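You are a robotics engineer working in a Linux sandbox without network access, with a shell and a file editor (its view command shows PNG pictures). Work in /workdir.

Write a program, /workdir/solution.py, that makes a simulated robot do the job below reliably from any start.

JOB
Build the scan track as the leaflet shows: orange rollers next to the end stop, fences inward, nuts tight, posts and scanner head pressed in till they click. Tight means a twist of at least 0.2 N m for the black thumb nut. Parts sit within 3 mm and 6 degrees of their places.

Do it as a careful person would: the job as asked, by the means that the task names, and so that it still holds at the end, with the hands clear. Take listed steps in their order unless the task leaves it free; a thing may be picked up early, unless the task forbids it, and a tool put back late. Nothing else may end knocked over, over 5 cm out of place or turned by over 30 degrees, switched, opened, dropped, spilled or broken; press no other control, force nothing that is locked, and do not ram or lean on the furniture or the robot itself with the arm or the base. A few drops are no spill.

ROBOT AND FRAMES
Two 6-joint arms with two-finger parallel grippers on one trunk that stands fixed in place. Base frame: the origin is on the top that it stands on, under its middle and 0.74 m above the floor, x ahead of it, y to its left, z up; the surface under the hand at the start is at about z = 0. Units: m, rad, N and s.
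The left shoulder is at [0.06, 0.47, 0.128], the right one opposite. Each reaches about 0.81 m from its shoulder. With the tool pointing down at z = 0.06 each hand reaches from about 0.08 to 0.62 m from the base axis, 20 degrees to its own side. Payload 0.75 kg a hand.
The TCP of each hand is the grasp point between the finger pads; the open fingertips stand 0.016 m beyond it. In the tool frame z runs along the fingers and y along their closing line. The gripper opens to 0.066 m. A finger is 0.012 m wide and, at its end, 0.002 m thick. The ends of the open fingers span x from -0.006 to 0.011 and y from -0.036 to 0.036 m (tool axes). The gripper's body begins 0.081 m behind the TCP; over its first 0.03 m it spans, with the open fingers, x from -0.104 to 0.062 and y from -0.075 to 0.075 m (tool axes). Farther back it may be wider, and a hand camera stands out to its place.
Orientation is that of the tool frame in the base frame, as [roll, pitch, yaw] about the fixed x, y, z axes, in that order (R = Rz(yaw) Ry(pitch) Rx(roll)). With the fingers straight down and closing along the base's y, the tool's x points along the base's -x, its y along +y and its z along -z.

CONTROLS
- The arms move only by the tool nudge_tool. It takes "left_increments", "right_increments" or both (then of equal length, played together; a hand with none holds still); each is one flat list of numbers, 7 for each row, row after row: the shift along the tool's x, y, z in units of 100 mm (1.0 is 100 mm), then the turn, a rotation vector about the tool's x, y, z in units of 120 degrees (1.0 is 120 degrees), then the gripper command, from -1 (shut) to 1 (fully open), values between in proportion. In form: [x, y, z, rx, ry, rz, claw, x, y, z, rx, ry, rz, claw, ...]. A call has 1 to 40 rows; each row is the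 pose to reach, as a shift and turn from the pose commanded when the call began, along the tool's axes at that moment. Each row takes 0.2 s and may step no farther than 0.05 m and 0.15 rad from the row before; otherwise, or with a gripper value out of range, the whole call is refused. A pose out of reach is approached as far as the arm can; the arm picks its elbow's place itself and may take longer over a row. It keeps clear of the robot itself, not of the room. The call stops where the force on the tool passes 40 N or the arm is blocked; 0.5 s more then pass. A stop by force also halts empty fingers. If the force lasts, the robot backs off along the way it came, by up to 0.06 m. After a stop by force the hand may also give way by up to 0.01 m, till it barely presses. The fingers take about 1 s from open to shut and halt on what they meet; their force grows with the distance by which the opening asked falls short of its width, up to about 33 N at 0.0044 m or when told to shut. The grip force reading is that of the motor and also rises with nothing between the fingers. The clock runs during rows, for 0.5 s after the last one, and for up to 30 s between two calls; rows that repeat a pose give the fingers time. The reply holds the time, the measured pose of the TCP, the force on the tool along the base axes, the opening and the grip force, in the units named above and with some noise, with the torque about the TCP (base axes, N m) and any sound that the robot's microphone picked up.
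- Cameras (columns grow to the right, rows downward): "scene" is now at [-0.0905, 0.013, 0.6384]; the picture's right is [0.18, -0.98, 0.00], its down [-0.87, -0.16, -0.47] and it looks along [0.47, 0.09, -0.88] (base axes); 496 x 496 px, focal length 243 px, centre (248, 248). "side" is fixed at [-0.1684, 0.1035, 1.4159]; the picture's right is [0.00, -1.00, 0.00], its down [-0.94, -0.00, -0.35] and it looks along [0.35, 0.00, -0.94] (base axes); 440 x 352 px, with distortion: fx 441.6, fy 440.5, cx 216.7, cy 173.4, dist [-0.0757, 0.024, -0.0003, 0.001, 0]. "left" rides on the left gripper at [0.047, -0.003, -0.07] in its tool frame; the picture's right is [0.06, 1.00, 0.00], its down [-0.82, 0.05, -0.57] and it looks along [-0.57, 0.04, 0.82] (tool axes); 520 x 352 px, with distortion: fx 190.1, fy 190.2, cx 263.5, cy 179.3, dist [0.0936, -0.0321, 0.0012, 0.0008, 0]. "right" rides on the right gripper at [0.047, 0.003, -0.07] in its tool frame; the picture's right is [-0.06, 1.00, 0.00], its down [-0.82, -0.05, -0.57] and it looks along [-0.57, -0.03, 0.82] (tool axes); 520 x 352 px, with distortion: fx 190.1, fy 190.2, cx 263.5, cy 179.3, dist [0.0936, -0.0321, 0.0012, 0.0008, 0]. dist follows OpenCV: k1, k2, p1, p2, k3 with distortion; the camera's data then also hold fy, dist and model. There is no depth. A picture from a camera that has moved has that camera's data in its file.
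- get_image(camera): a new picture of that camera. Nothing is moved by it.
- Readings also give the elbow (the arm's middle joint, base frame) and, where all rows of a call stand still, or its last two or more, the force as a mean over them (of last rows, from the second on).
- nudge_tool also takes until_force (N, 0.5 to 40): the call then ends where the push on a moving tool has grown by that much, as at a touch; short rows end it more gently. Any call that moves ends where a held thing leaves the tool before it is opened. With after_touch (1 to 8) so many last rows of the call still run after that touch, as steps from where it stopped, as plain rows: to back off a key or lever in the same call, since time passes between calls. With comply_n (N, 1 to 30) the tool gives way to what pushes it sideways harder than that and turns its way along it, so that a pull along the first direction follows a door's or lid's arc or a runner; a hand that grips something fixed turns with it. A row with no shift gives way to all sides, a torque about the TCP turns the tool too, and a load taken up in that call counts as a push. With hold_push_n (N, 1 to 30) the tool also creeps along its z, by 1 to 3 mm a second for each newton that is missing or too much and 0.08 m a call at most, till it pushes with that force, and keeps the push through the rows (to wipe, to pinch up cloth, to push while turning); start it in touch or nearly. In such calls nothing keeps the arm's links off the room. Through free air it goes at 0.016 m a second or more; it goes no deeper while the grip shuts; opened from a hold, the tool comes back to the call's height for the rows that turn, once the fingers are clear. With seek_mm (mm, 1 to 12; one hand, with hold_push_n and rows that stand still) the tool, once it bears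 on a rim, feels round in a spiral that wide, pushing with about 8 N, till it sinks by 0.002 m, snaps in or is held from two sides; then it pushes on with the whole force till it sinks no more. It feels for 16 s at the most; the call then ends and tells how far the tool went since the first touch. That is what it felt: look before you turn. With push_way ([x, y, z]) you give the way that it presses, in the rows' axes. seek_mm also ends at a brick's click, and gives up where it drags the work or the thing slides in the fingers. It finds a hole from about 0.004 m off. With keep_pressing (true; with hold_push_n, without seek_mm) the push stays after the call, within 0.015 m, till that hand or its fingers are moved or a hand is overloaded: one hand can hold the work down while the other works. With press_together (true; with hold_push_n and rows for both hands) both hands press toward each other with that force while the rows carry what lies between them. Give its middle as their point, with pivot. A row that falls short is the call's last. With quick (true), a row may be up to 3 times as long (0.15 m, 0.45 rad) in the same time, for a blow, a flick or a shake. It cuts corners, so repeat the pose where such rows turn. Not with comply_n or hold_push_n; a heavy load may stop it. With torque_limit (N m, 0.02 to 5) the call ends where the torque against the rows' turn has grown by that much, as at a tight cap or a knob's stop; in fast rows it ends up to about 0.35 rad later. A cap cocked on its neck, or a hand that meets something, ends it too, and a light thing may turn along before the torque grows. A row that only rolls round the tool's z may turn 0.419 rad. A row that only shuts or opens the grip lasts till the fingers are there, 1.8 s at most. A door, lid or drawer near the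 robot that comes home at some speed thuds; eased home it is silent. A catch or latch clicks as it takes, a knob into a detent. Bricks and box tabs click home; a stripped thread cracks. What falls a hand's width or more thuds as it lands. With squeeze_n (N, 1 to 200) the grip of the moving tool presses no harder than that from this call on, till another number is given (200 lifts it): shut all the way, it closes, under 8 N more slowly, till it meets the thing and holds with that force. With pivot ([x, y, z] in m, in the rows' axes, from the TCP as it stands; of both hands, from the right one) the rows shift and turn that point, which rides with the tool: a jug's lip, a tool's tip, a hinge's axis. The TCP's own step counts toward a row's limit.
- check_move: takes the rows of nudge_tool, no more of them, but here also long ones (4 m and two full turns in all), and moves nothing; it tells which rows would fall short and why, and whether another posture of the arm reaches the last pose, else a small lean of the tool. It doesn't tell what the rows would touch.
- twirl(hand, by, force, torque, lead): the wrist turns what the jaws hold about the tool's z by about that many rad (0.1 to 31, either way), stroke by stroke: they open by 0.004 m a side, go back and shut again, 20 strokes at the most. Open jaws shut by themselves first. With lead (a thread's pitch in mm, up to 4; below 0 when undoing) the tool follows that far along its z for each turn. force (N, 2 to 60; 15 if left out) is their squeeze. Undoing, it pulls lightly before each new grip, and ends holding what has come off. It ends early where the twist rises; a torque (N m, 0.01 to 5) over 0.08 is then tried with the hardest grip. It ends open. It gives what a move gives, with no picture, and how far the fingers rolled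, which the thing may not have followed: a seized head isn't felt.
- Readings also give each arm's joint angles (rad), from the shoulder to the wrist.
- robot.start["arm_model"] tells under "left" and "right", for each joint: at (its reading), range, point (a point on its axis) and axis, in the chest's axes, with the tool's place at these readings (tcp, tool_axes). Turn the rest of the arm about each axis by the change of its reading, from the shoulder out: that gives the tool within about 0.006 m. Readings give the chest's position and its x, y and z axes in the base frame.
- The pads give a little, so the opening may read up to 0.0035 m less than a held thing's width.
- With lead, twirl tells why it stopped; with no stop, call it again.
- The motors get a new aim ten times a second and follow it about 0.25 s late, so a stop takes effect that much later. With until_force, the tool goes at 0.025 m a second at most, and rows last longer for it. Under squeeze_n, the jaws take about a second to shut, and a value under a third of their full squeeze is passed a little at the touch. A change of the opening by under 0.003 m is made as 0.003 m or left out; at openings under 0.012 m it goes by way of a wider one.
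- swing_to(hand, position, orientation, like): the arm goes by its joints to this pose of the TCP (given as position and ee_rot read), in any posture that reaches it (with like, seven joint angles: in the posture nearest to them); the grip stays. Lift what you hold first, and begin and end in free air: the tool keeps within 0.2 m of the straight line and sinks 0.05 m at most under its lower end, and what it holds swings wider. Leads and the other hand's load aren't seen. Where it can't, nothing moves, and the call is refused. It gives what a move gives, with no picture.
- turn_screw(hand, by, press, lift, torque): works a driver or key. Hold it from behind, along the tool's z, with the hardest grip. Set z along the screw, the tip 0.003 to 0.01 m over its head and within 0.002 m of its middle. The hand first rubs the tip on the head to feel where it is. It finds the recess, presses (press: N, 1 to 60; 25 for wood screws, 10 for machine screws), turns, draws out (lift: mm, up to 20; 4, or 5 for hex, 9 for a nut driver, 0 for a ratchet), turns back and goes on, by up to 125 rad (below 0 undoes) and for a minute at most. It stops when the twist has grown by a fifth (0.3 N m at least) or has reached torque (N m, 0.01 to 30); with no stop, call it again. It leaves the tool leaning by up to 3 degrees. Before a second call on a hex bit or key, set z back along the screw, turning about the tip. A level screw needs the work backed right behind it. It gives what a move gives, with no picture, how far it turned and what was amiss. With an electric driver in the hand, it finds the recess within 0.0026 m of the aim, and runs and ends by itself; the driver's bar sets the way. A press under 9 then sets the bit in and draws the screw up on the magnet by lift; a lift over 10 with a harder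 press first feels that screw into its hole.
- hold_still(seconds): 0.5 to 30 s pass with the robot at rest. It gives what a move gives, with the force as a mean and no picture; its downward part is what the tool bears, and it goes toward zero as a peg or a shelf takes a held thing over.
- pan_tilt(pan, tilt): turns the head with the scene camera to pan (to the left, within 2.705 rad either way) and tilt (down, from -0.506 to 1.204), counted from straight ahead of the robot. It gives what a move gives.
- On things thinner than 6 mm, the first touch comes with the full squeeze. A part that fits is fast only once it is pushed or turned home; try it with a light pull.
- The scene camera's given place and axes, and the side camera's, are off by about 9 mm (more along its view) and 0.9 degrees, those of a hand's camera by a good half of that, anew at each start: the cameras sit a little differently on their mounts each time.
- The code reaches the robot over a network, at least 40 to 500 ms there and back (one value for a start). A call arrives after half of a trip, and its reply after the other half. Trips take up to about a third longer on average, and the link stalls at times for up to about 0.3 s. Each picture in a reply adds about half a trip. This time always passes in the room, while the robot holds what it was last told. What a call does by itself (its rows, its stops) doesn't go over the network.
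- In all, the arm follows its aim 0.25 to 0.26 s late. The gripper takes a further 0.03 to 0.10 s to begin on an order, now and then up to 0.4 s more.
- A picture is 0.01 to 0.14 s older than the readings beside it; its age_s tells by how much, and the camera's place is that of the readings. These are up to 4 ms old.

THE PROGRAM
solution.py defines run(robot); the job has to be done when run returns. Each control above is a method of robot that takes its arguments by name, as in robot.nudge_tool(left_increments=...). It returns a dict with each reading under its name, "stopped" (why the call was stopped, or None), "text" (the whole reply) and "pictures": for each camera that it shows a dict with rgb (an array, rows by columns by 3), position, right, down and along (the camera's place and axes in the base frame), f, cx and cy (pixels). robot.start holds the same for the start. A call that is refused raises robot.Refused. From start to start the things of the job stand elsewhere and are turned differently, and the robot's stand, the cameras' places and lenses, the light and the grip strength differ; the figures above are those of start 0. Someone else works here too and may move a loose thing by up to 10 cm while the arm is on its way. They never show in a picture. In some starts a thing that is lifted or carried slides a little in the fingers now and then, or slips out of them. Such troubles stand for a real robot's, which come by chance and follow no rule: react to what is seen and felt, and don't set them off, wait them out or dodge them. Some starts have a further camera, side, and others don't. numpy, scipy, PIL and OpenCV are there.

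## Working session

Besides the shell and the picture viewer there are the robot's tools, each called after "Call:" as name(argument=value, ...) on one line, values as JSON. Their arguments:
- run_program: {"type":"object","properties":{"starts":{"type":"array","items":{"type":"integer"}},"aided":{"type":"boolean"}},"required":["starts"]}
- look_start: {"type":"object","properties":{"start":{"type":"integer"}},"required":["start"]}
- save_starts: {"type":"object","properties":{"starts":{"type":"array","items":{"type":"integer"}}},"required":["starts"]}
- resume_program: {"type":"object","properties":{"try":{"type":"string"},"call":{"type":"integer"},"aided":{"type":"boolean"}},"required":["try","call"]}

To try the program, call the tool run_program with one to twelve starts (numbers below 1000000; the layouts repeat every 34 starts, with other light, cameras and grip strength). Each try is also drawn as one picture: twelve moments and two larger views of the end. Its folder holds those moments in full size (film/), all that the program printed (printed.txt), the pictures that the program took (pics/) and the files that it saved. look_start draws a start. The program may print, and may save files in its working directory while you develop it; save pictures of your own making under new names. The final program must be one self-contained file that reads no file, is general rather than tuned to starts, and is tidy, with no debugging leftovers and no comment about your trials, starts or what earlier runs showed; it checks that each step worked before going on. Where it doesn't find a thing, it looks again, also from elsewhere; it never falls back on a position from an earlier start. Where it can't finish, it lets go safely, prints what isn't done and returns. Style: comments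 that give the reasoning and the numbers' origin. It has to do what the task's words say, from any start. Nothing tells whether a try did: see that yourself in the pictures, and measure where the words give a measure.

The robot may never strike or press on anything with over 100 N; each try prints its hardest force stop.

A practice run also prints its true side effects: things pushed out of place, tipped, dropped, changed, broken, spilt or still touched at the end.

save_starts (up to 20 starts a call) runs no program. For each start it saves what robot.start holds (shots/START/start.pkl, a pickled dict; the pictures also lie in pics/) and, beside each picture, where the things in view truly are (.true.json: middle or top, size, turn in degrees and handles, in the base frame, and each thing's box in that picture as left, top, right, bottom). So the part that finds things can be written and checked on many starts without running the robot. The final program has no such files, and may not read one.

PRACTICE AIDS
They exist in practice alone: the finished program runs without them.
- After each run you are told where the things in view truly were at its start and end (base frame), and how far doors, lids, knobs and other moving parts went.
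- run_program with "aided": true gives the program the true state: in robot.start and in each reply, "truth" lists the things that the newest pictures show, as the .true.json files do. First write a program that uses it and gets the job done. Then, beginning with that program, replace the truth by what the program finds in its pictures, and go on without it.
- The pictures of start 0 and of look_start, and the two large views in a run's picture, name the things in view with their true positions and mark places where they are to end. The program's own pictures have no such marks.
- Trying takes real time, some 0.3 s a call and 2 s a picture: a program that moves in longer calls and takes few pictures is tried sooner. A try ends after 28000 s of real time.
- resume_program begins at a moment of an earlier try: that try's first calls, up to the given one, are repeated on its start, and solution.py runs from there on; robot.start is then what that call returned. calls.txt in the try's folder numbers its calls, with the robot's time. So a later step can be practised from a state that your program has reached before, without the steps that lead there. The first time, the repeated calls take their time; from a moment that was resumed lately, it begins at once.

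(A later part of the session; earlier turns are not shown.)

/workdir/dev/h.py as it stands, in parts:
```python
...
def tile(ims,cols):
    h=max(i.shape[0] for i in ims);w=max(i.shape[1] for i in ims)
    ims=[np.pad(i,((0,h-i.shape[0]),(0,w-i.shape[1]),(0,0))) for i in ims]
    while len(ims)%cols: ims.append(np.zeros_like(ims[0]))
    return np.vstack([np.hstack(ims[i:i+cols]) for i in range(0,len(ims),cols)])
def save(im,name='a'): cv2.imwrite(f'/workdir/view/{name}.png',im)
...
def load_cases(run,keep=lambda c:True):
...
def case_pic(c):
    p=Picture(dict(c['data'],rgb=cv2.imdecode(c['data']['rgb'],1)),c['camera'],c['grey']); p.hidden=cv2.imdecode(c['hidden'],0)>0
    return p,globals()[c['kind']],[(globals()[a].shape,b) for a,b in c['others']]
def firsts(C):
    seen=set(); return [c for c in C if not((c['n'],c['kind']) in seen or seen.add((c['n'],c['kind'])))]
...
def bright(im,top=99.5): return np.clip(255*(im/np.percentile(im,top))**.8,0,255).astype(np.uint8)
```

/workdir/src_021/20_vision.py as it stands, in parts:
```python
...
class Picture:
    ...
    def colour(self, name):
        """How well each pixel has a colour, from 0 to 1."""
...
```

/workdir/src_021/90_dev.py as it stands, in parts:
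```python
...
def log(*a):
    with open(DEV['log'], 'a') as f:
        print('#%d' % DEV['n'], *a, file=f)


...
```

```bash
cd /workdir && cat dev/h.py; cat tools/raw.py tools/dbg.py
```

```text
import glob,pickle,json,sys,time,os
import numpy as np,cv2
np.set_printoptions(suppress=True,precision=2,linewidth=200)
for _p in sorted(glob.glob('/workdir/src/[0-8]*.py')): exec(compile(open(_p).read(),_p,'exec'),globals())
sys.path.insert(0,'/workdir/dev')
from lay import things
class Fake:
    class Refused(Exception): pass
    def __init__(s,start): s.start=start
def shot(s): return pickle.load(open(f'/workdir/shots/{s}/start.pkl','rb'))
def canvas(pic,scale=3,hide=False):
    im=pic.rgb.copy()
    if hide: im[pic.hidden]=im[pic.hidden]//2+np.array([60,0,60],np.uint8)
    return cv2.resize(np.ascontiguousarray(im[...,::-1]),None,fx=scale,fy=scale,interpolation=cv2.INTER_CUBIC)
def dots(im,px,scale=3,col=(0,255,0),r=1):
    for u,v in px:
        x,y=int(round((u+.5)*scale-.5)),int(round((v+.5)*scale-.5))
        if 0<=x<im.shape[1] and 0<=y<im.shape[0]: im[y:y+r,x:x+r]=col
def draw(im,pic,kind,pose,scale=3,col=(0,255,0),others=(),r=2):
    dots(im,Outline(pic,kind.shape,pose,others).pixels,scale,col,r)
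def crop(im,scale,x0,y0,x1,y1): return im[y0*scale:y1*scale,x0*scale:x1*scale]
def tile(ims,cols):
    h=max(i.shape[0] for i in ims);w=max(i.shape[1] for i in ims)
    ims=[np.pad(i,((0,h-i.shape[0]),(0,w-i.shape[1]),(0,0))) for i in ims]
    while len(ims)%cols: ims.append(np.zeros_like(ims[0]))
    return np.vstack([np.hstack(ims[i:i+cols]) for i in range(0,len(ims),cols)])
def save(im,name='a'): cv2.imwrite(f'/workdir/view/{name}.png',im)
def yaw_of(T): return np.degrees(np.arctan2(T[1,0],T[0,0]))
def show(T): return '(%.1f %.1f %.1f | yaw %.1f tilt %.1f)'%(*T[:3,3],yaw_of(T),np.degrees(np.arccos(np.clip(T[2,2],-1,1))))
def load_log(run):
    f=open(glob.glob(f'/workdir/runs/{run}/log.pkl')[0],'rb'); L=[]
    while True:
        try: L.append(pickle.load(f))
        except EOFError: break
    for name,kw,r in L[1:]:
        if isinstance(r,dict):
            for p in (r.get('pictures') or {}).values(): p['rgb']=cv2.imdecode(p['rgb'],1)
    return L
class Loader(pickle.Unpickler):
    def persistent_load(s,pid): return None if pid=='robot' else globals()[pid[6:]] if pid.startswith('class ') else globals()[pid]
def load_ck(run,n=None):
    fs=sorted(glob.glob(f'/workdir/runs/{run}/ck/*.pkl'))
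    if n is not None: fs=[f for f in fs if int(os.path.basename(f)[:4])<=n]
    return Loader(open(fs[-1],'rb')).load()
class One:
    def __init__(s,r,start=None): s.r=r; s.start=start
    def get_image(s,camera): return s.r
def pic_at(L,n,bench):
    bench.robot=One(L[n][2],L[0][2]); cam=L[n][1]['camera']
    r=next(L[k][2] for k in range(n,-1,-1) if isinstance(L[k][2],dict) and 'left_position' in L[k][2])
    for a in bench.arms: a.clicks=0; a.read(r)
    return bench.picture(cam)
def true_bench(s):
    b=Bench(Fake(shot(s))); T=things(s); P=lambda t,z=0:shift(*(1000*np.array(t['centre'][:2])),z)@turn(Z,t['yaw']*DEG)
    for a in b.arms: a.joints=a.parking.copy()
    g=lambda n:[t for t in T if n in t['name']]
    b.parts.append(Part(FRAME,P(g('frame')[0],5)))
    ro=np.array([t['centre'][:2] for t in g('roller')])*1000; tray=Part(TRAY,shift(ro[:,0].min()+138,ro[0,1])); b.parts.append(tray)
    for t in g('roller'): b.parts.append(Part(ORANGE if 'brake' in t['name'] else STEEL,shift(*(1000*np.array(t['centre'])))@turn(Z,np.pi/2),tray))
    st=Part(STAND,shift(ro[:,0].min()+193,ro[0,1]-620)); b.parts.append(st)
    for y in STAND_PLACES: b.parts.append(Part(POST if y else HEAD,st.pose@shift(0,y,STAND_TOP),st))
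    for k,n in((STOP,'end stop'),(RAIL,'rail'),(BEAM,'beam'),(NUT,'nut')):
        for t in g(n): b.parts.append(Part(k,P(t)))
    b.parts.append(Part(LEAFLET,shift(ro[:,0].min()+320,max(ro[0,1]-315,-68))@turn(Y,30.5*DEG)))
    return b
def load_cases(run,keep=lambda c:True):
    C=[]
    with open(f'/workdir/runs/{run}/cases.pkl','rb') as f:
        while True:
            try: C.append(pickle.load(f))
            except EOFError: break
    C=[c for c in C if keep(c)]; want={c['n'] for c in C}; D={}
    with open(f'/workdir/runs/{run}/log.pkl','rb') as f:
        n=-1
        while True:
            try: name,kw,r=pickle.load(f); n+=1
            except EOFError: break
            if n in want: D[n]=r['pictures'][kw['camera']]
    for c in C: c['data']=D[c['n']]; c['run']=run
    return C
def case_pic(c):
    p=Picture(dict(c['data'],rgb=cv2.imdecode(c['data']['rgb'],1)),c['camera'],c['grey']); p.hidden=cv2.imdecode(c['hidden'],0)>0
    return p,globals()[c['kind']],[(globals()[a].shape,b) for a,b in c['others']]
def firsts(C):
    seen=set(); return [c for c in C if not((c['n'],c['kind']) in seen or seen.add((c['n'],c['kind'])))]
def s6(s): return '[%.1f %.1f %.1f|%.1f %.1f %.1f]'%(*s[:3],*np.degrees(s[3:]))
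def bright(im,top=99.5): return np.clip(255*(im/np.percentile(im,top))**.8,0,255).astype(np.uint8)
# raw.py cols scale run/n:x0:y0:x1:y1 ... -> view/a.png (brightened raw crops with pixel ticks)
import sys,pickle,cv2,numpy as np
cols,sc=int(sys.argv[1]),int(sys.argv[2]); req=[]
for a in sys.argv[3:]:
    n,*box=a.split(':')
    if '/' in n: run,n=n.split('/')
    req.append((run,int(n),[int(b) for b in box] or [0,0,9999,9999]))
D={}
for run in {r[0] for r in req}:
    want={r[1] for r in req if r[0]==run}; f=open(f'/workdir/runs/{run}/log.pkl','rb')
    for n in range(max(want)+1):
        name,kw,r=pickle.load(f)
        if n in want: D[run,n]=cv2.imdecode(r['pictures'][kw['camera']]['rgb'],1)[...,::-1]
ims=[]
for run,n,(x0,y0,x1,y1) in req:
    im=D[run,n][y0:y1,x0:x1].astype(float); im=np.clip(255*(im/np.percentile(im,99.5))**.7,0,255).astype(np.uint8)
    im=cv2.resize(im,None,fx=sc,fy=sc,interpolation=cv2.INTER_CUBIC); cv2.putText(im,str(n),(3,16),0,.6,(0,255,255),2); ims.append(im)
h=max(i.shape[0] for i in ims);w=max(i.shape[1] for i in ims)
ims=[np.pad(i,((0,h-i.shape[0]),(0,w-i.shape[1]),(0,0))) for i in ims]
while len(ims)%cols: ims.append(np.zeros_like(ims[0]))
cv2.imwrite('/workdir/view/a.png',np.vstack([np.hstack(ims[i:i+cols]) for i in range(0,len(ims),cols)]))
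import cv2,glob,sys,numpy as np
# dbg.py run cols scale name...
run,cols,sc=sys.argv[1],int(sys.argv[2]),float(sys.argv[3])
ims=[]
for n in sys.argv[4:]:
    box=None
    if ':' in n: n,*box=n.split(':'); box=[2*int(b) for b in box]
    r=run
    if '/' in n: r,n=n.split('/')
    f=sorted(glob.glob(f'/workdir/runs/{r}/dbg/*{n}*'))[0]; im=cv2.imread(f)
    if box: im=im[box[1]:box[3],box[0]:box[2]]
    ims.append(cv2.resize(im,None,fx=sc,fy=sc,interpolation=cv2.INTER_AREA if sc<1 else cv2.INTER_CUBIC))
h=max(i.shape[0] for i in ims);w=max(i.shape[1] for i in ims)
ims=[np.pad(i,((0,h-i.shape[0]),(0,w-i.shape[1]),(0,0))) for i in ims]
while len(ims)%cols: ims.append(np.zeros_like(ims[0]))
cv2.imwrite('/workdir/view/a.png',np.vstack([np.hstack(ims[i:i+cols]) for i in range(0,len(ims),cols)]))
```

```bash
cd /workdir && sed -n '/CHECKPOINT steel/q;p' runs/021_start66/dev.log | grep -v "fit frame" | cut -c1-220; grep -n TROUBLE runs/021_start66/dev.log | head; python3 tools/raw.py 3 1 021_start66/$(grep -m1 "detect frame" runs/021_start66/dev.log | cut -d' ' -f1 | tr -d '#') 967 971 977 979 981
```

```text
#6   detect frame 1 (361.5 -63.7 4.6|yaw -89.5 tilt 0.3) 0.52
#6   detect leaflet 1 (606.8 -70.9 2.6|yaw -1.8 tilt 29.9) 0.33
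#6   detect tray 1 (424.2 236.6 0.8|yaw 0.6 tilt 0.3) 0.31
#6   detect stand 1 (483.3 -382.9 -0.1|yaw -177.8 tilt 0.2) 0.24
#6   detect rail 2 (570.7 -26.5 -0.8|yaw -89.8 tilt 0.1) 0.45 (522.2 -84.7 -0.7|yaw -90.8 tilt 0.1) 0.41
#6   detect end stop 1 (697.7 -403.4 0.0|yaw -30.1 tilt 0.1) 0.64
#6   detect beam 1 (413.0 -386.9 -0.1|yaw 94.7 tilt 0.2) 0.52
#6   detect nut 4 (205.5 -365.6 -0.3|yaw 2.8 tilt 0.0) 0.51 (189.7 -184.2 -0.2|yaw 76.7 tilt 0.0) 0.50 (255.4 -293.9 -0.0|yaw -116.8 tilt 0.0) 0.47 (311.3 -347.9 -0.0|yaw 176.4 tilt 0.0) 0.47
#45   detect leaflet 1 (598.3 -73.8 2.3|yaw -2.8 tilt 30.0) 0.37
#45   detect tray 1 (420.1 236.2 0.9|yaw -0.2 tilt 0.4) 0.32
#45   detect stand 1 (471.4 -384.7 0.1|yaw 178.4 tilt 0.2) 0.24
#45   detect rail 2 (560.4 -27.2 1.4|yaw -91.8 tilt 1.2) 0.43 (513.9 -86.8 -0.8|yaw -91.4 tilt 0.1) 0.40
#45   detect end stop 1 (684.6 -407.9 0.1|yaw -29.1 tilt 0.0) 0.64
#45   detect beam 1 (401.3 -387.8 -0.0|yaw 93.8 tilt 0.1) 0.51
#45   detect nut 4 (192.8 -362.9 0.4|yaw -23.9 tilt 0.0) 0.52 (180.7 -181.2 -0.2|yaw 42.0 tilt 0.0) 0.49 (300.3 -347.3 -0.0|yaw 64.6 tilt 0.0) 0.48 (244.7 -292.0 0.2|yaw -60.6 tilt 0.0) 0.47
#47   fit scanner head (465.8 -385.8 21.0|yaw 178.4 tilt 3.2) moved [5.5 1.3 0.9|0.5 3.1 0.0] sd [0.8 1.3 3.9|2.5 1.8 4.0] score 0.19 [0.33 0.19 0.29] col 0.21
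#47   detect scanner head 2
#47   detect scanner head 2
#49   fit scanner head (465.7 -379.0 20.7|yaw 178.5 tilt 3.3) moved [5.8 -5.4 0.7|1.5 2.8 0.0] sd [0.9 1.6 3.8|2.8 1.9 4.0] score 0.19 [0.33 0.19 0.29] col 0.18
#49   detect scanner head 2
#49   detect scanner head 2 (389.0 -354.2 79.1|yaw -171.3 tilt 83.2) 0.15
#51   fit scanner head (389.0 -363.6 89.1|yaw -169.8 tilt 83.1) moved [-9.7 9.4 2.0|-2.4 -0.1 0.2] sd [2.9 0.9 1.6|1.5 0.7 7.9] score 0.17 [0.27 0.17 0.29] col 0.06
#53   fit scanner head (471.9 -386.0 20.7|yaw 178.4 tilt 0.5) moved [-0.5 1.3 0.6|-0.7 -0.3 0.0] sd [1.0 1.5 4.0|2.8 2.1 4.0] score 0.17 [0.32 0.17 0.28] col 0.30
#53   detect scanner head 2
#53   detect scanner head 2
#56   fit scanner head (470.8 -385.5 20.3|yaw 178.4 tilt 0.2) moved [0.6 0.8 0.3|-0.3 -0.2 0.0] sd [3.5 3.2 3.6|3.6 3.6 4.0] score 0.15 [0.23 0.15 0.29] col 0.00
#56   detect scanner head 2
#56   detect scanner head 2 (332.5 179.5 72.6|yaw -155.6 tilt 94.7) 0.21 (358.4 194.5 41.8|yaw -155.3 tilt 91.4) 0.19
#58   fit scanner head (345.8 185.2 62.6|yaw 69.2 tilt 88.5) moved [8.8 -0.8 15.2|-0.8 -6.1 1.1] sd [3.7 0.8 0.5|1.7 1.6 7.7] score 0.30 [0.3  0.3  0.28] col 0.15
#60   fit scanner head (355.9 192.8 43.6|yaw -155.1 tilt 92.8) moved [-1.7 -0.5 -3.0|3.1 1.4 -0.1] sd [3.9 0.9 0.5|1.9 1.9 8.0] score 0.30 [0.3  0.33 0.23] col 0.31
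#62   fit scanner head (460.5 -385.2 11.8|yaw 178.4 tilt 2.9) moved [10.8 0.8 -8.3|0.5 2.8 -0.0] sd [3.1 2.9 3.7|3.4 3.3 4.0] score 0.24 [0.27 0.24 0.28] col 0.00
#62   detect scanner head 2 (753.2 150.3 20.2|yaw 63.3 tilt 90.0) 0.20 (706.6 -334.0 21.3|yaw 57.4 tilt 90.0) 0.17
#64   fit scanner head (748.3 156.5 19.8|yaw 59.6 tilt 90.0) moved [0.4 -7.1 -3.3|2.5 -0.0 0.0] sd [1.9 1.9 1.2|1.5 0.6 0.6] score 0.16 [0.16 0.22 0.21] col 0.49
#67   fit scanner head (715.1 -348.4 20.5|yaw 57.6 tilt 90.0) moved [0.7 -14.9 -7.6|-1.2 -0.0 -0.0] sd [2.1 1.2 1.2|3.0 0.6 0.6] score 0.12 [0.16 0.12 0.07] col 0.30
#67   detect scanner head 2 (354.2 267.1 43.2|yaw 10.0 tilt 86.9) 0.20 (333.2 204.8 67.6|yaw 152.8 tilt 97.9) 0.18
#70   fit scanner head (350.9 276.4 43.0|yaw 7.0 tilt 84.0) moved [0.1 9.8 -1.5|-1.3 -2.9 -0.4] sd [4.0 0.9 0.4|1.5 1.8 8.0] score 0.21 [0.26 0.21 0.29] col 0.18
#72   fit scanner head (348.7 203.4 61.8|yaw 153.4 tilt 102.6) moved [3.7 5.9 15.0|-2.3 4.7 -0.1] sd [3.9 0.7 1.5|1.8 2.2 7.8] score 0.24 [0.27 0.24 0.26] col 0.11
#74   fit scanner head (463.0 -386.8 14.4|yaw 178.4 tilt 1.9) moved [8.3 2.3 -5.7|-0.3 1.9 -0.0] sd [3.6 3.2 3.8|3.6 3.7 4.0] score 0.21 [0.21 0.22 0.28] col 0.00
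#74   detect scanner head 2 (746.0 154.8 20.6|yaw 67.8 tilt 90.0) 0.17
#76   fit scanner head (748.5 153.2 20.8|yaw 66.3 tilt 90.0) moved [-0.2 2.9 0.6|0.5 -0.0 0.0] sd [1.9 1.9 0.7|2.0 0.6 0.6] score 0.16 [0.17 0.16 0.16] col 0.30
#76   detect scanner head 2 (355.7 179.2 39.1|yaw 53.9 tilt 89.9) 0.25 (365.8 239.5 70.0|yaw 86.6 tilt 90.2) 0.24
#78   fit scanner head (353.7 190.0 39.5|yaw 153.5 tilt 91.0) moved [-0.5 10.9 0.7|-2.6 1.1 0.8] sd [3.4 0.6 1.0|1.6 3.1 7.8] score 0.27 [0.27 0.33 0.23] col 0.23
#80   fit scanner head (361.5 237.6 73.5|yaw -103.4 tilt 88.6) moved [-3.6 -4.4 1.6|2.9 -1.6 -0.4] sd [3.8 0.7 0.6|1.7 2.1 8.0] score 0.24 [0.24 0.36 0.16] col 0.21
#82   fit scanner head (461.6 -386.0 12.7|yaw 178.4 tilt 1.8) moved [9.8 1.6 -7.4|0.1 1.8 0.0] sd [3.3 2.9 3.6|3.4 3.4 4.0] score 0.26 [0.27 0.26 0.33] col 0.00
#82   detect scanner head 2 (137.2 594.3 20.6|yaw -27.3 tilt 90.0) 0.18
#84   fit scanner head (130.9 586.8 21.4|yaw -27.7 tilt 90.0) moved [-0.8 -9.5 -2.3|0.6 -0.0 -0.0] sd [2.0 1.2 1.0|2.6 0.6 0.6] score 0.16 [0.21 0.16 0.09] col 0.17
#84   detect scanner head 2 (332.0 251.5 68.9|yaw -159.4 tilt 92.4) 0.24 (361.7 180.6 69.5|yaw -87.8 tilt 92.5) 0.17
#86   fit scanner head (350.9 265.3 55.2|yaw -156.3 tilt 94.2) moved [12.7 6.3 23.1|-5.3 1.8 -0.1] sd [3.7 0.9 0.7|1.7 2.0 8.0] score 0.20 [0.29 0.2  0.25] col 0.16
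#88   fit scanner head (363.9 174.1 68.9|yaw -141.0 tilt 92.8) moved [0.9 -2.1 -6.5|-3.4 0.5 4.0] sd [3.8 0.8 0.5|1.7 1.6 6.2] score 0.31 [0.31 0.39 0.36] col 0.16
76:#97 TROUBLE no clear way for the left arm
236:#252 TROUBLE no clear way for the left arm
759:#967 TROUBLE a scanner head is not where it was
774:#981 TROUBLE no hand can reach the scanner head as needed
775:#981 TROUBLE no hand can reach the scanner head as needed
776:#981 TROUBLE no hand can reach the scanner head as needed
777:#981 TROUBLE no hand can reach the scanner head as needed
778:#981 TROUBLE no hand can reach the scanner head as needed
779:#981 TROUBLE no hand can reach the scanner head as needed
```

View /workdir/view/a.png

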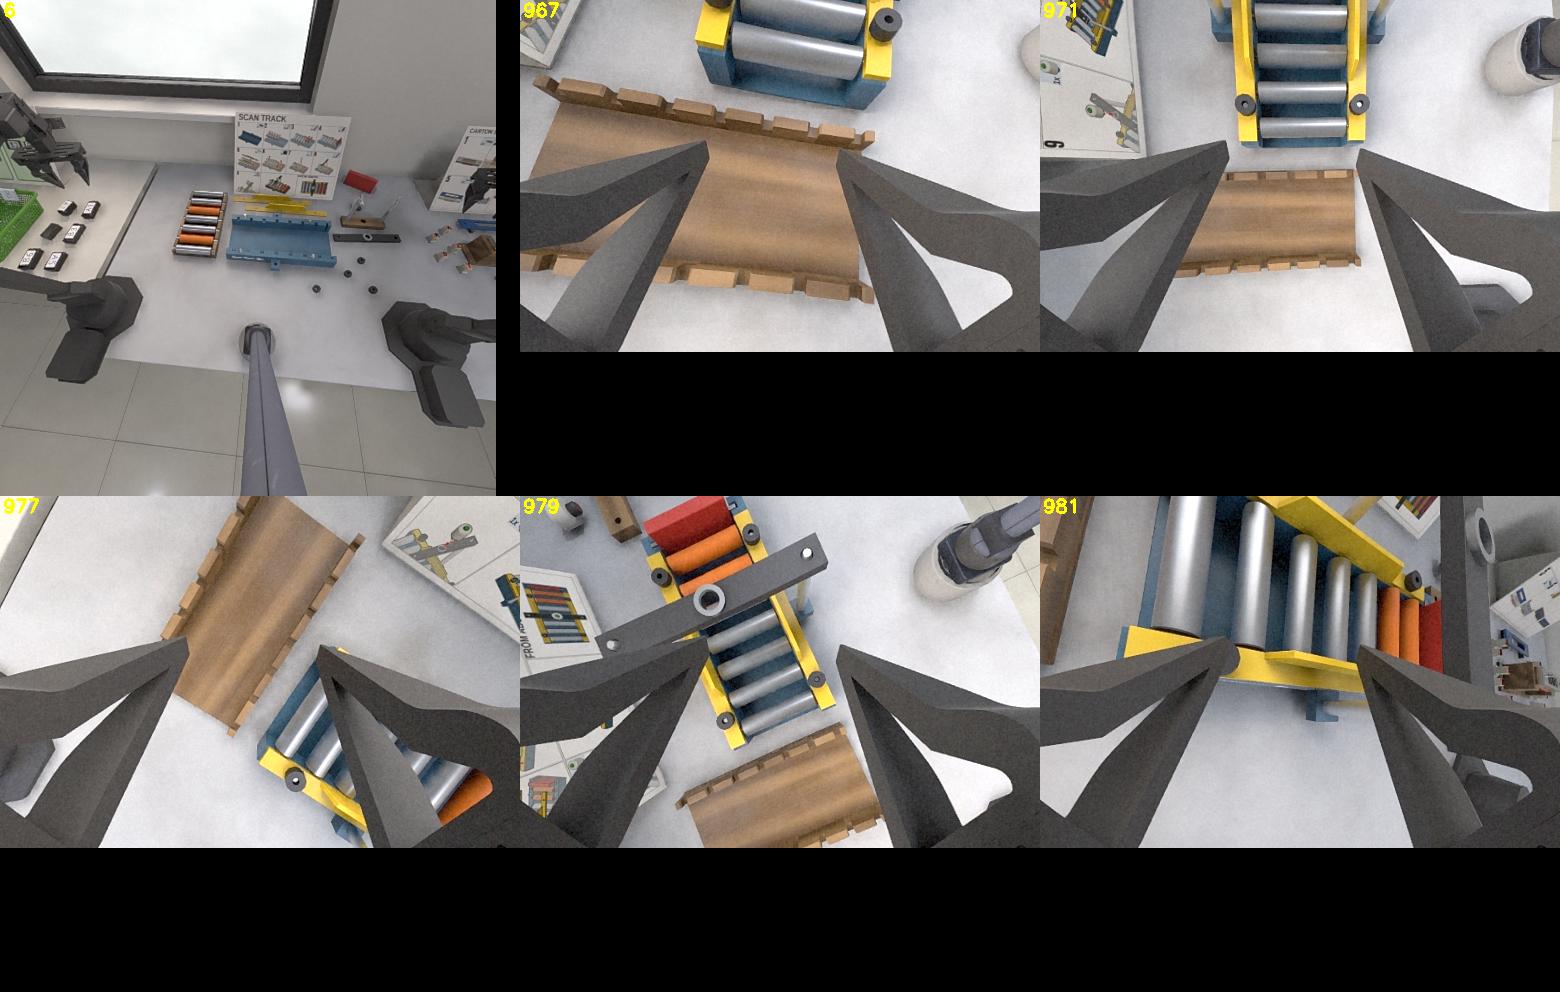

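```bash
cd /workdir && python3 tools/raw.py 3 1 021_start66/47 49 51 53 020_start7/48 50; sed -n '/CHECKPOINT steel/q;p' runs/021_start41/dev.log | grep "scanner" | cut -c1-220;  for s in 36 67; do sed -n '/CHECKPOINT steel/q;p' runs/021_start$s/dev.log | grep "scanner" | cut -c1-220; done
```

```text
#46   fit scanner head (462.7 -334.9 19.6|yaw 0.4 tilt 3.6) moved [-3.8 -1.2 -1.1|0.5 -3.6 0.0] sd [1.4 2.0 4.2|3.5 2.7 4.0] score 0.23 [0.3  0.23 0.29] col 0.25
#46   detect scanner head 2 (527.4 -336.8 21.1|yaw -2.0 tilt 89.9) 0.33 (564.7 -340.8 20.6|yaw -11.2 tilt 90.2) 0.19
#48   fit scanner head (527.4 -336.9 21.1|yaw -1.6 tilt 89.9) moved [0.0 -0.1 0.0|-0.3 0.1 0.0] sd [1.9 0.7 0.5|1.5 0.5 0.6] score 0.41 [0.41 0.56 0.3 ] col 0.59
#46   fit scanner head (479.1 -381.7 21.2|yaw -178.3 tilt 4.2) moved [-6.1 5.6 0.5|-2.9 -2.9 -0.0] sd [0.9 1.5 3.8|2.8 1.9 4.0] score 0.19 [0.31 0.19 0.28] col 0.15
#46   detect scanner head 2 (554.2 -351.0 13.2|yaw -129.6 tilt 0.1) 0.52
#48   fit scanner head (553.7 -351.5 12.1|yaw -129.7 tilt 0.1) moved [0.8 -0.0 -1.1|-0.0 -0.0 -0.1] sd [0.5 0.4 1.6|0.5 0.5 3.5] score 0.66 [0.66 0.68 0.53] col 0.92
#46   fit scanner head (468.0 -230.7 21.4|yaw 177.2 tilt 1.2) moved [1.5 1.8 0.8|-0.9 1.0 -0.0] sd [1.8 1.9 3.8|3.5 3.4 4.0] score 0.19 [0.27 0.19 0.28] col 0.30
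#46   detect scanner head 2 (513.6 -230.1 14.2|yaw 52.3 tilt 0.2) 0.55
#48   fit scanner head (513.4 -231.1 14.0|yaw 52.3 tilt 0.1) moved [-0.9 -0.4 -0.3|0.1 0.0 0.0] sd [0.7 0.4 1.6|0.5 0.5 3.5] score 0.63 [0.63 0.63 0.57] col 0.85
```

View /workdir/view/a.png

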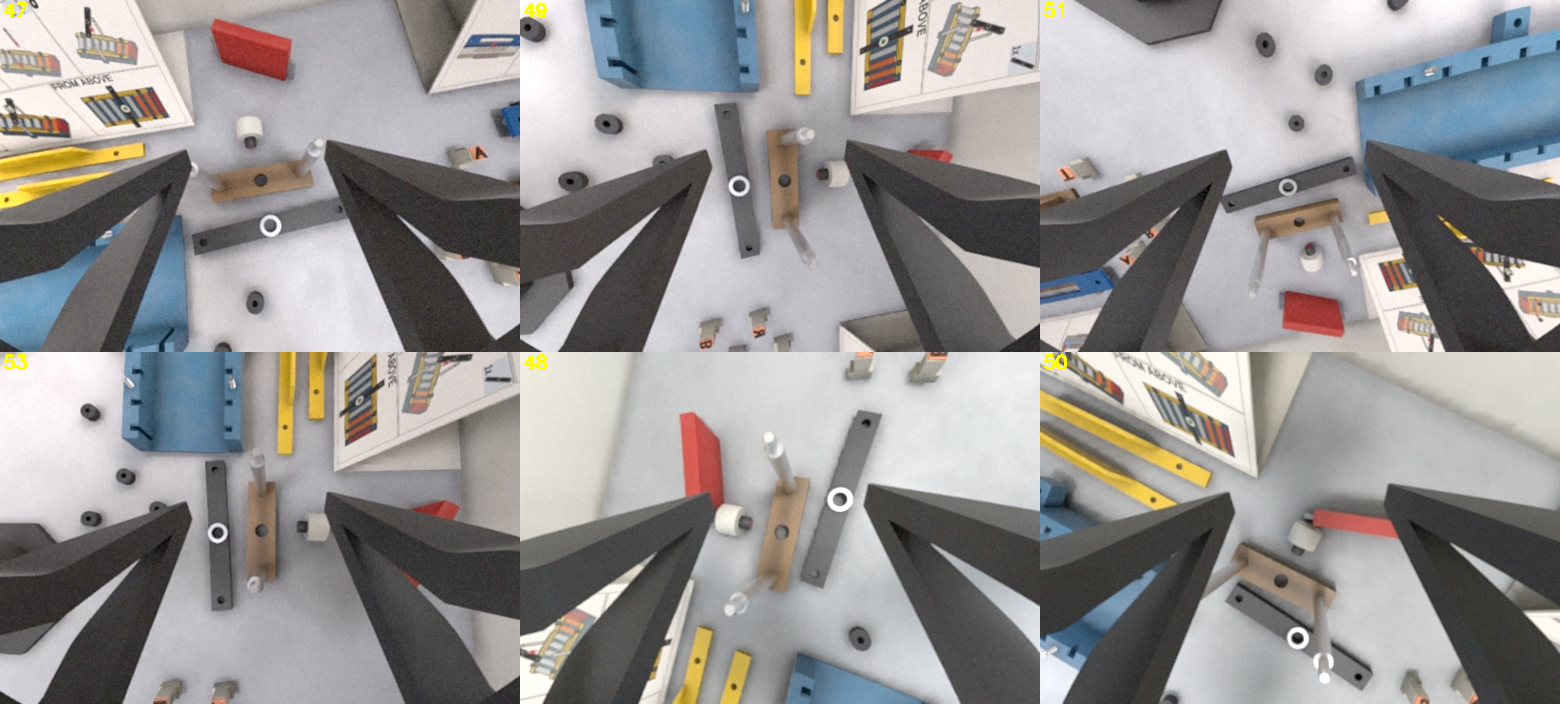

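```bash
cd /workdir && cat > dev/t_head4.py <<'EOF'
from h import *
ims=[]
for run,ns in (('021_start66',(47,49,53)),('020_start7',(48,50)),('021_start41',(46,))):
    for c in firsts(load_cases(run,lambda c:c['n'] in ns and c['kind']=='HEAD')):
        p,k,o=case_pic(c)
        logs=np.log((cv2.GaussianBlur(p.rgb.astype(np.float32),(0,0),1.0)+4)/p.grey)
        light=logs.mean(2); yel=(logs[...,0]+logs[...,1])/2-logs[...,2]
        g=lambda m:cv2.cvtColor(np.clip(255*m,0,255).astype(np.uint8),cv2.COLOR_GRAY2BGR)
        ims+= [bright(p.rgb[...,::-1].astype(float)),g(p.colour('white')),g(yel*3+.3)]
        print(run,c['n'],p.grey)
save(tile([i[40:300,100:420] for i in ims],6))
EOF
python3 dev/t_head4.py
```

```text
021_start66 47 [147. 140. 139.]
021_start66 49 [147. 140. 139.]
021_start66 53 [147. 140. 139.]
020_start7 48 [148. 151. 160.]
020_start7 50 [148. 151. 160.]
021_start41 46 [112. 116. 121.]
```

View /workdir/view/a.png

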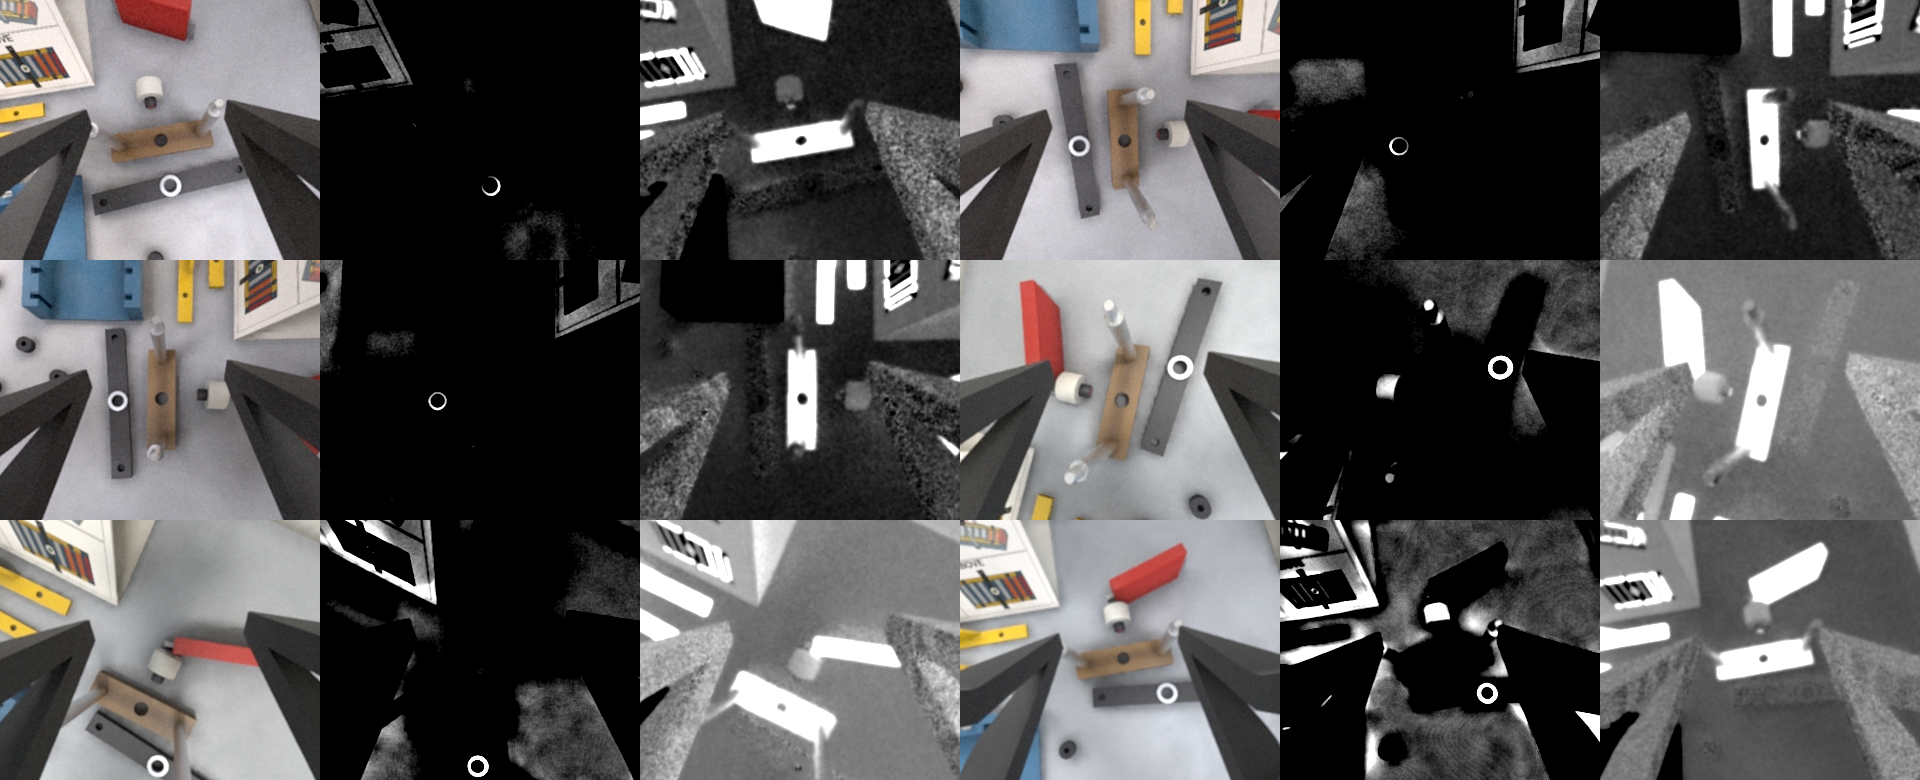

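```bash
cd /workdir && for s in 69 36 41 46 61 67 34 84 99 6; do echo "== $s"; grep -E "TROUBLE|STOPPED|thud|REFUSED|SET DOWN" runs/021_start$s/dev.log | cut -c1-220; done; cat tools/lg.sh
```

```text
== 69
#586 STOPPED nudge_tool stopped in row 5 (left hand): the torque grew by the amount asked; the commanded pose is now the measured one
#681 STOPPED nudge_tool stopped in row 3 (left hand): the torque grew by the amount asked; the commanded pose is now the measured one
#765 STOPPED nudge_tool stopped in row 4 (left hand): the torque grew by the amount asked; the commanded pose is now the measured one
#850 STOPPED nudge_tool stopped in row 5 (left hand): the torque grew by the amount asked; the commanded pose is now the measured one
== 36
#443 STOPPED nudge_tool stopped in row 6 (left hand): the torque grew by the amount asked; the commanded pose is now the measured one
#548 STOPPED nudge_tool stopped in row 6 (left hand): the torque grew by the amount asked; the commanded pose is now the measured one
#639 STOPPED nudge_tool stopped in row 6 (right hand): the torque grew by the amount asked; the commanded pose is now the measured one
#724 STOPPED nudge_tool stopped in row 7 (right hand): the torque grew by the amount asked; the commanded pose is now the measured one
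== 41
#443 STOPPED nudge_tool stopped in row 4 (left hand): the torque grew by the amount asked; the commanded pose is now the measured one
#558 STOPPED nudge_tool stopped in row 7 (left hand): the torque grew by the amount asked; the commanded pose is now the measured one
#643 STOPPED nudge_tool stopped in row 5 (right hand): the torque grew by the amount asked; the commanded pose is now the measured one
#725 STOPPED nudge_tool stopped in row 8 (right hand): the torque grew by the amount asked; the commanded pose is now the measured one
== 46
#427 STOPPED nudge_tool stopped in row 3 (left hand): the torque grew by the amount asked; the commanded pose is now the measured one
#534 STOPPED nudge_tool stopped in row 5 (left hand): the torque grew by the amount asked; the commanded pose is now the measured one
#622 STOPPED nudge_tool stopped in row 4 (right hand): the torque grew by the amount asked; the commanded pose is now the measured one
#707 STOPPED nudge_tool stopped in row 7 (right hand): the torque grew by the amount asked; the commanded pose is now the measured one
== 61
#295 TROUBLE a rail is not where it was
#456 STOPPED nudge_tool stopped in row 6 (left hand): the torque grew by the amount asked; the commanded pose is now the measured one
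#563 STOPPED nudge_tool stopped in row 7 (left hand): the torque grew by the amount asked; the commanded pose is now the measured one
#648 STOPPED nudge_tool stopped in row 5 (right hand): the torque grew by the amount asked; the commanded pose is now the measured one
#733 STOPPED nudge_tool stopped in row 6 (right hand): the torque grew by the amount asked; the commanded pose is now the measured one
#831 TROUBLE a beam is not where it was
== 67
#239 TROUBLE a end stop is not where it was
#287 TROUBLE the end stop is not seen in the fingers
#288 SET DOWN end stop cost 1.6 (325.0 -175.0 0.0|yaw 0.0 tilt 0.0)
#493 STOPPED nudge_tool stopped in row 3 (left hand): the torque grew by the amount asked; the commanded pose is now the measured one
#605 STOPPED nudge_tool stopped in row 7 (left hand): the torque grew by the amount asked; the commanded pose is now the measured one
#710 STOPPED nudge_tool stopped in row 33 (left hand): the torque grew by the amount asked; the commanded pose is now the measured one
#854 STOPPED nudge_tool stopped in row 10 (left hand): the torque grew by the amount asked; the commanded pose is now the measured one
== 34
#380 STOPPED nudge_tool stopped in row 6 (left hand): the torque grew by the amount asked; the commanded pose is now the measured one
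#464 STOPPED nudge_tool stopped in row 7 (left hand): the torque grew by the amount asked; the commanded pose is now the measured one
#570 STOPPED nudge_tool stopped in row 7 (left hand): the torque grew by the amount asked; the commanded pose is now the measured one
#675 STOPPED nudge_tool stopped in row 5 (left hand): the torque grew by the amount asked; the commanded pose is now the measured one
== 84
#392 STOPPED nudge_tool stopped in row 7 (left hand): the torque grew by the amount asked; the commanded pose is now the measured one
#406 STOPPED nudge_tool stopped in row 3 (left hand): the torque grew by the amount asked; the commanded pose is now the measured one
#489 STOPPED nudge_tool stopped in row 6 (left hand): the torque grew by the amount asked; the commanded pose is now the measured one
#605 STOPPED nudge_tool stopped in row 9 (left hand): the torque grew by the amount asked; the commanded pose is now the measured one
#692 STOPPED nudge_tool stopped in row 6 (left hand): the torque grew by the amount asked; the commanded pose is now the measured one
#856 TROUBLE a beam is not where it was
== 99
#403 STOPPED nudge_tool stopped in row 6 (left hand): the torque grew by the amount asked; the commanded pose is now the measured one
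#440 TROUBLE a nut is not where it was
#520 STOPPED nudge_tool stopped in row 7 (left hand): the torque grew by the amount asked; the commanded pose is now the measured one
#623 STOPPED nudge_tool stopped in row 7 (right hand): the torque grew by the amount asked; the commanded pose is now the measured one
#681 STOPPED nudge_tool stopped in row 2 (right hand): the force on the tool passed its limit at 40 N (the readings are from after the stop); the commanded pose is now the measured one
#738 STOPPED nudge_tool stopped in row 11 (right hand): the torque grew by the amount asked; the commanded pose is now the measured one
#950 STOPPED nudge_tool stopped in row 3 (left hand): the force on the tool passed its limit at 40 N (the readings are from after the stop); the commanded pose is now the measured one
== 6
#246 STOPPED nudge_tool stopped in row 6 (right hand): the held thing left the tool; the commanded pose is now the measured one
#246 TROUBLE the right arm was stopped on its way: stopped in row 6 (right hand): the held thing left the tool; the commanded pose is now the measured one
#249 TROUBLE the right arm cannot reach on in a straight line
#444 STOPPED nudge_tool stopped in row 4 (left hand): the torque grew by the amount asked; the commanded pose is now the measured one
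#558 STOPPED nudge_tool stopped in row 7 (left hand): the torque grew by the amount asked; the commanded pose is now the measured one
#648 STOPPED nudge_tool stopped in row 5 (right hand): the torque grew by the amount asked; the commanded pose is now the measured one
#748 STOPPED nudge_tool stopped in row 7 (right hand): the torque grew by the amount asked; the commanded pose is now the measured one
#!/bin/bash
# lg.sh run from to [width]
awk -F'[# ]' -v a=$2 -v b=$3 '$2>=a && $2<=b' /workdir/runs/$1/dev.log | sed -e 's/ sd \[[^]]*\]//' -e 's/nudge_tool //' -e 's/(the readings are from after the stop); the commanded pose is now the measured one//' | cut -c1-${4:-170}
```

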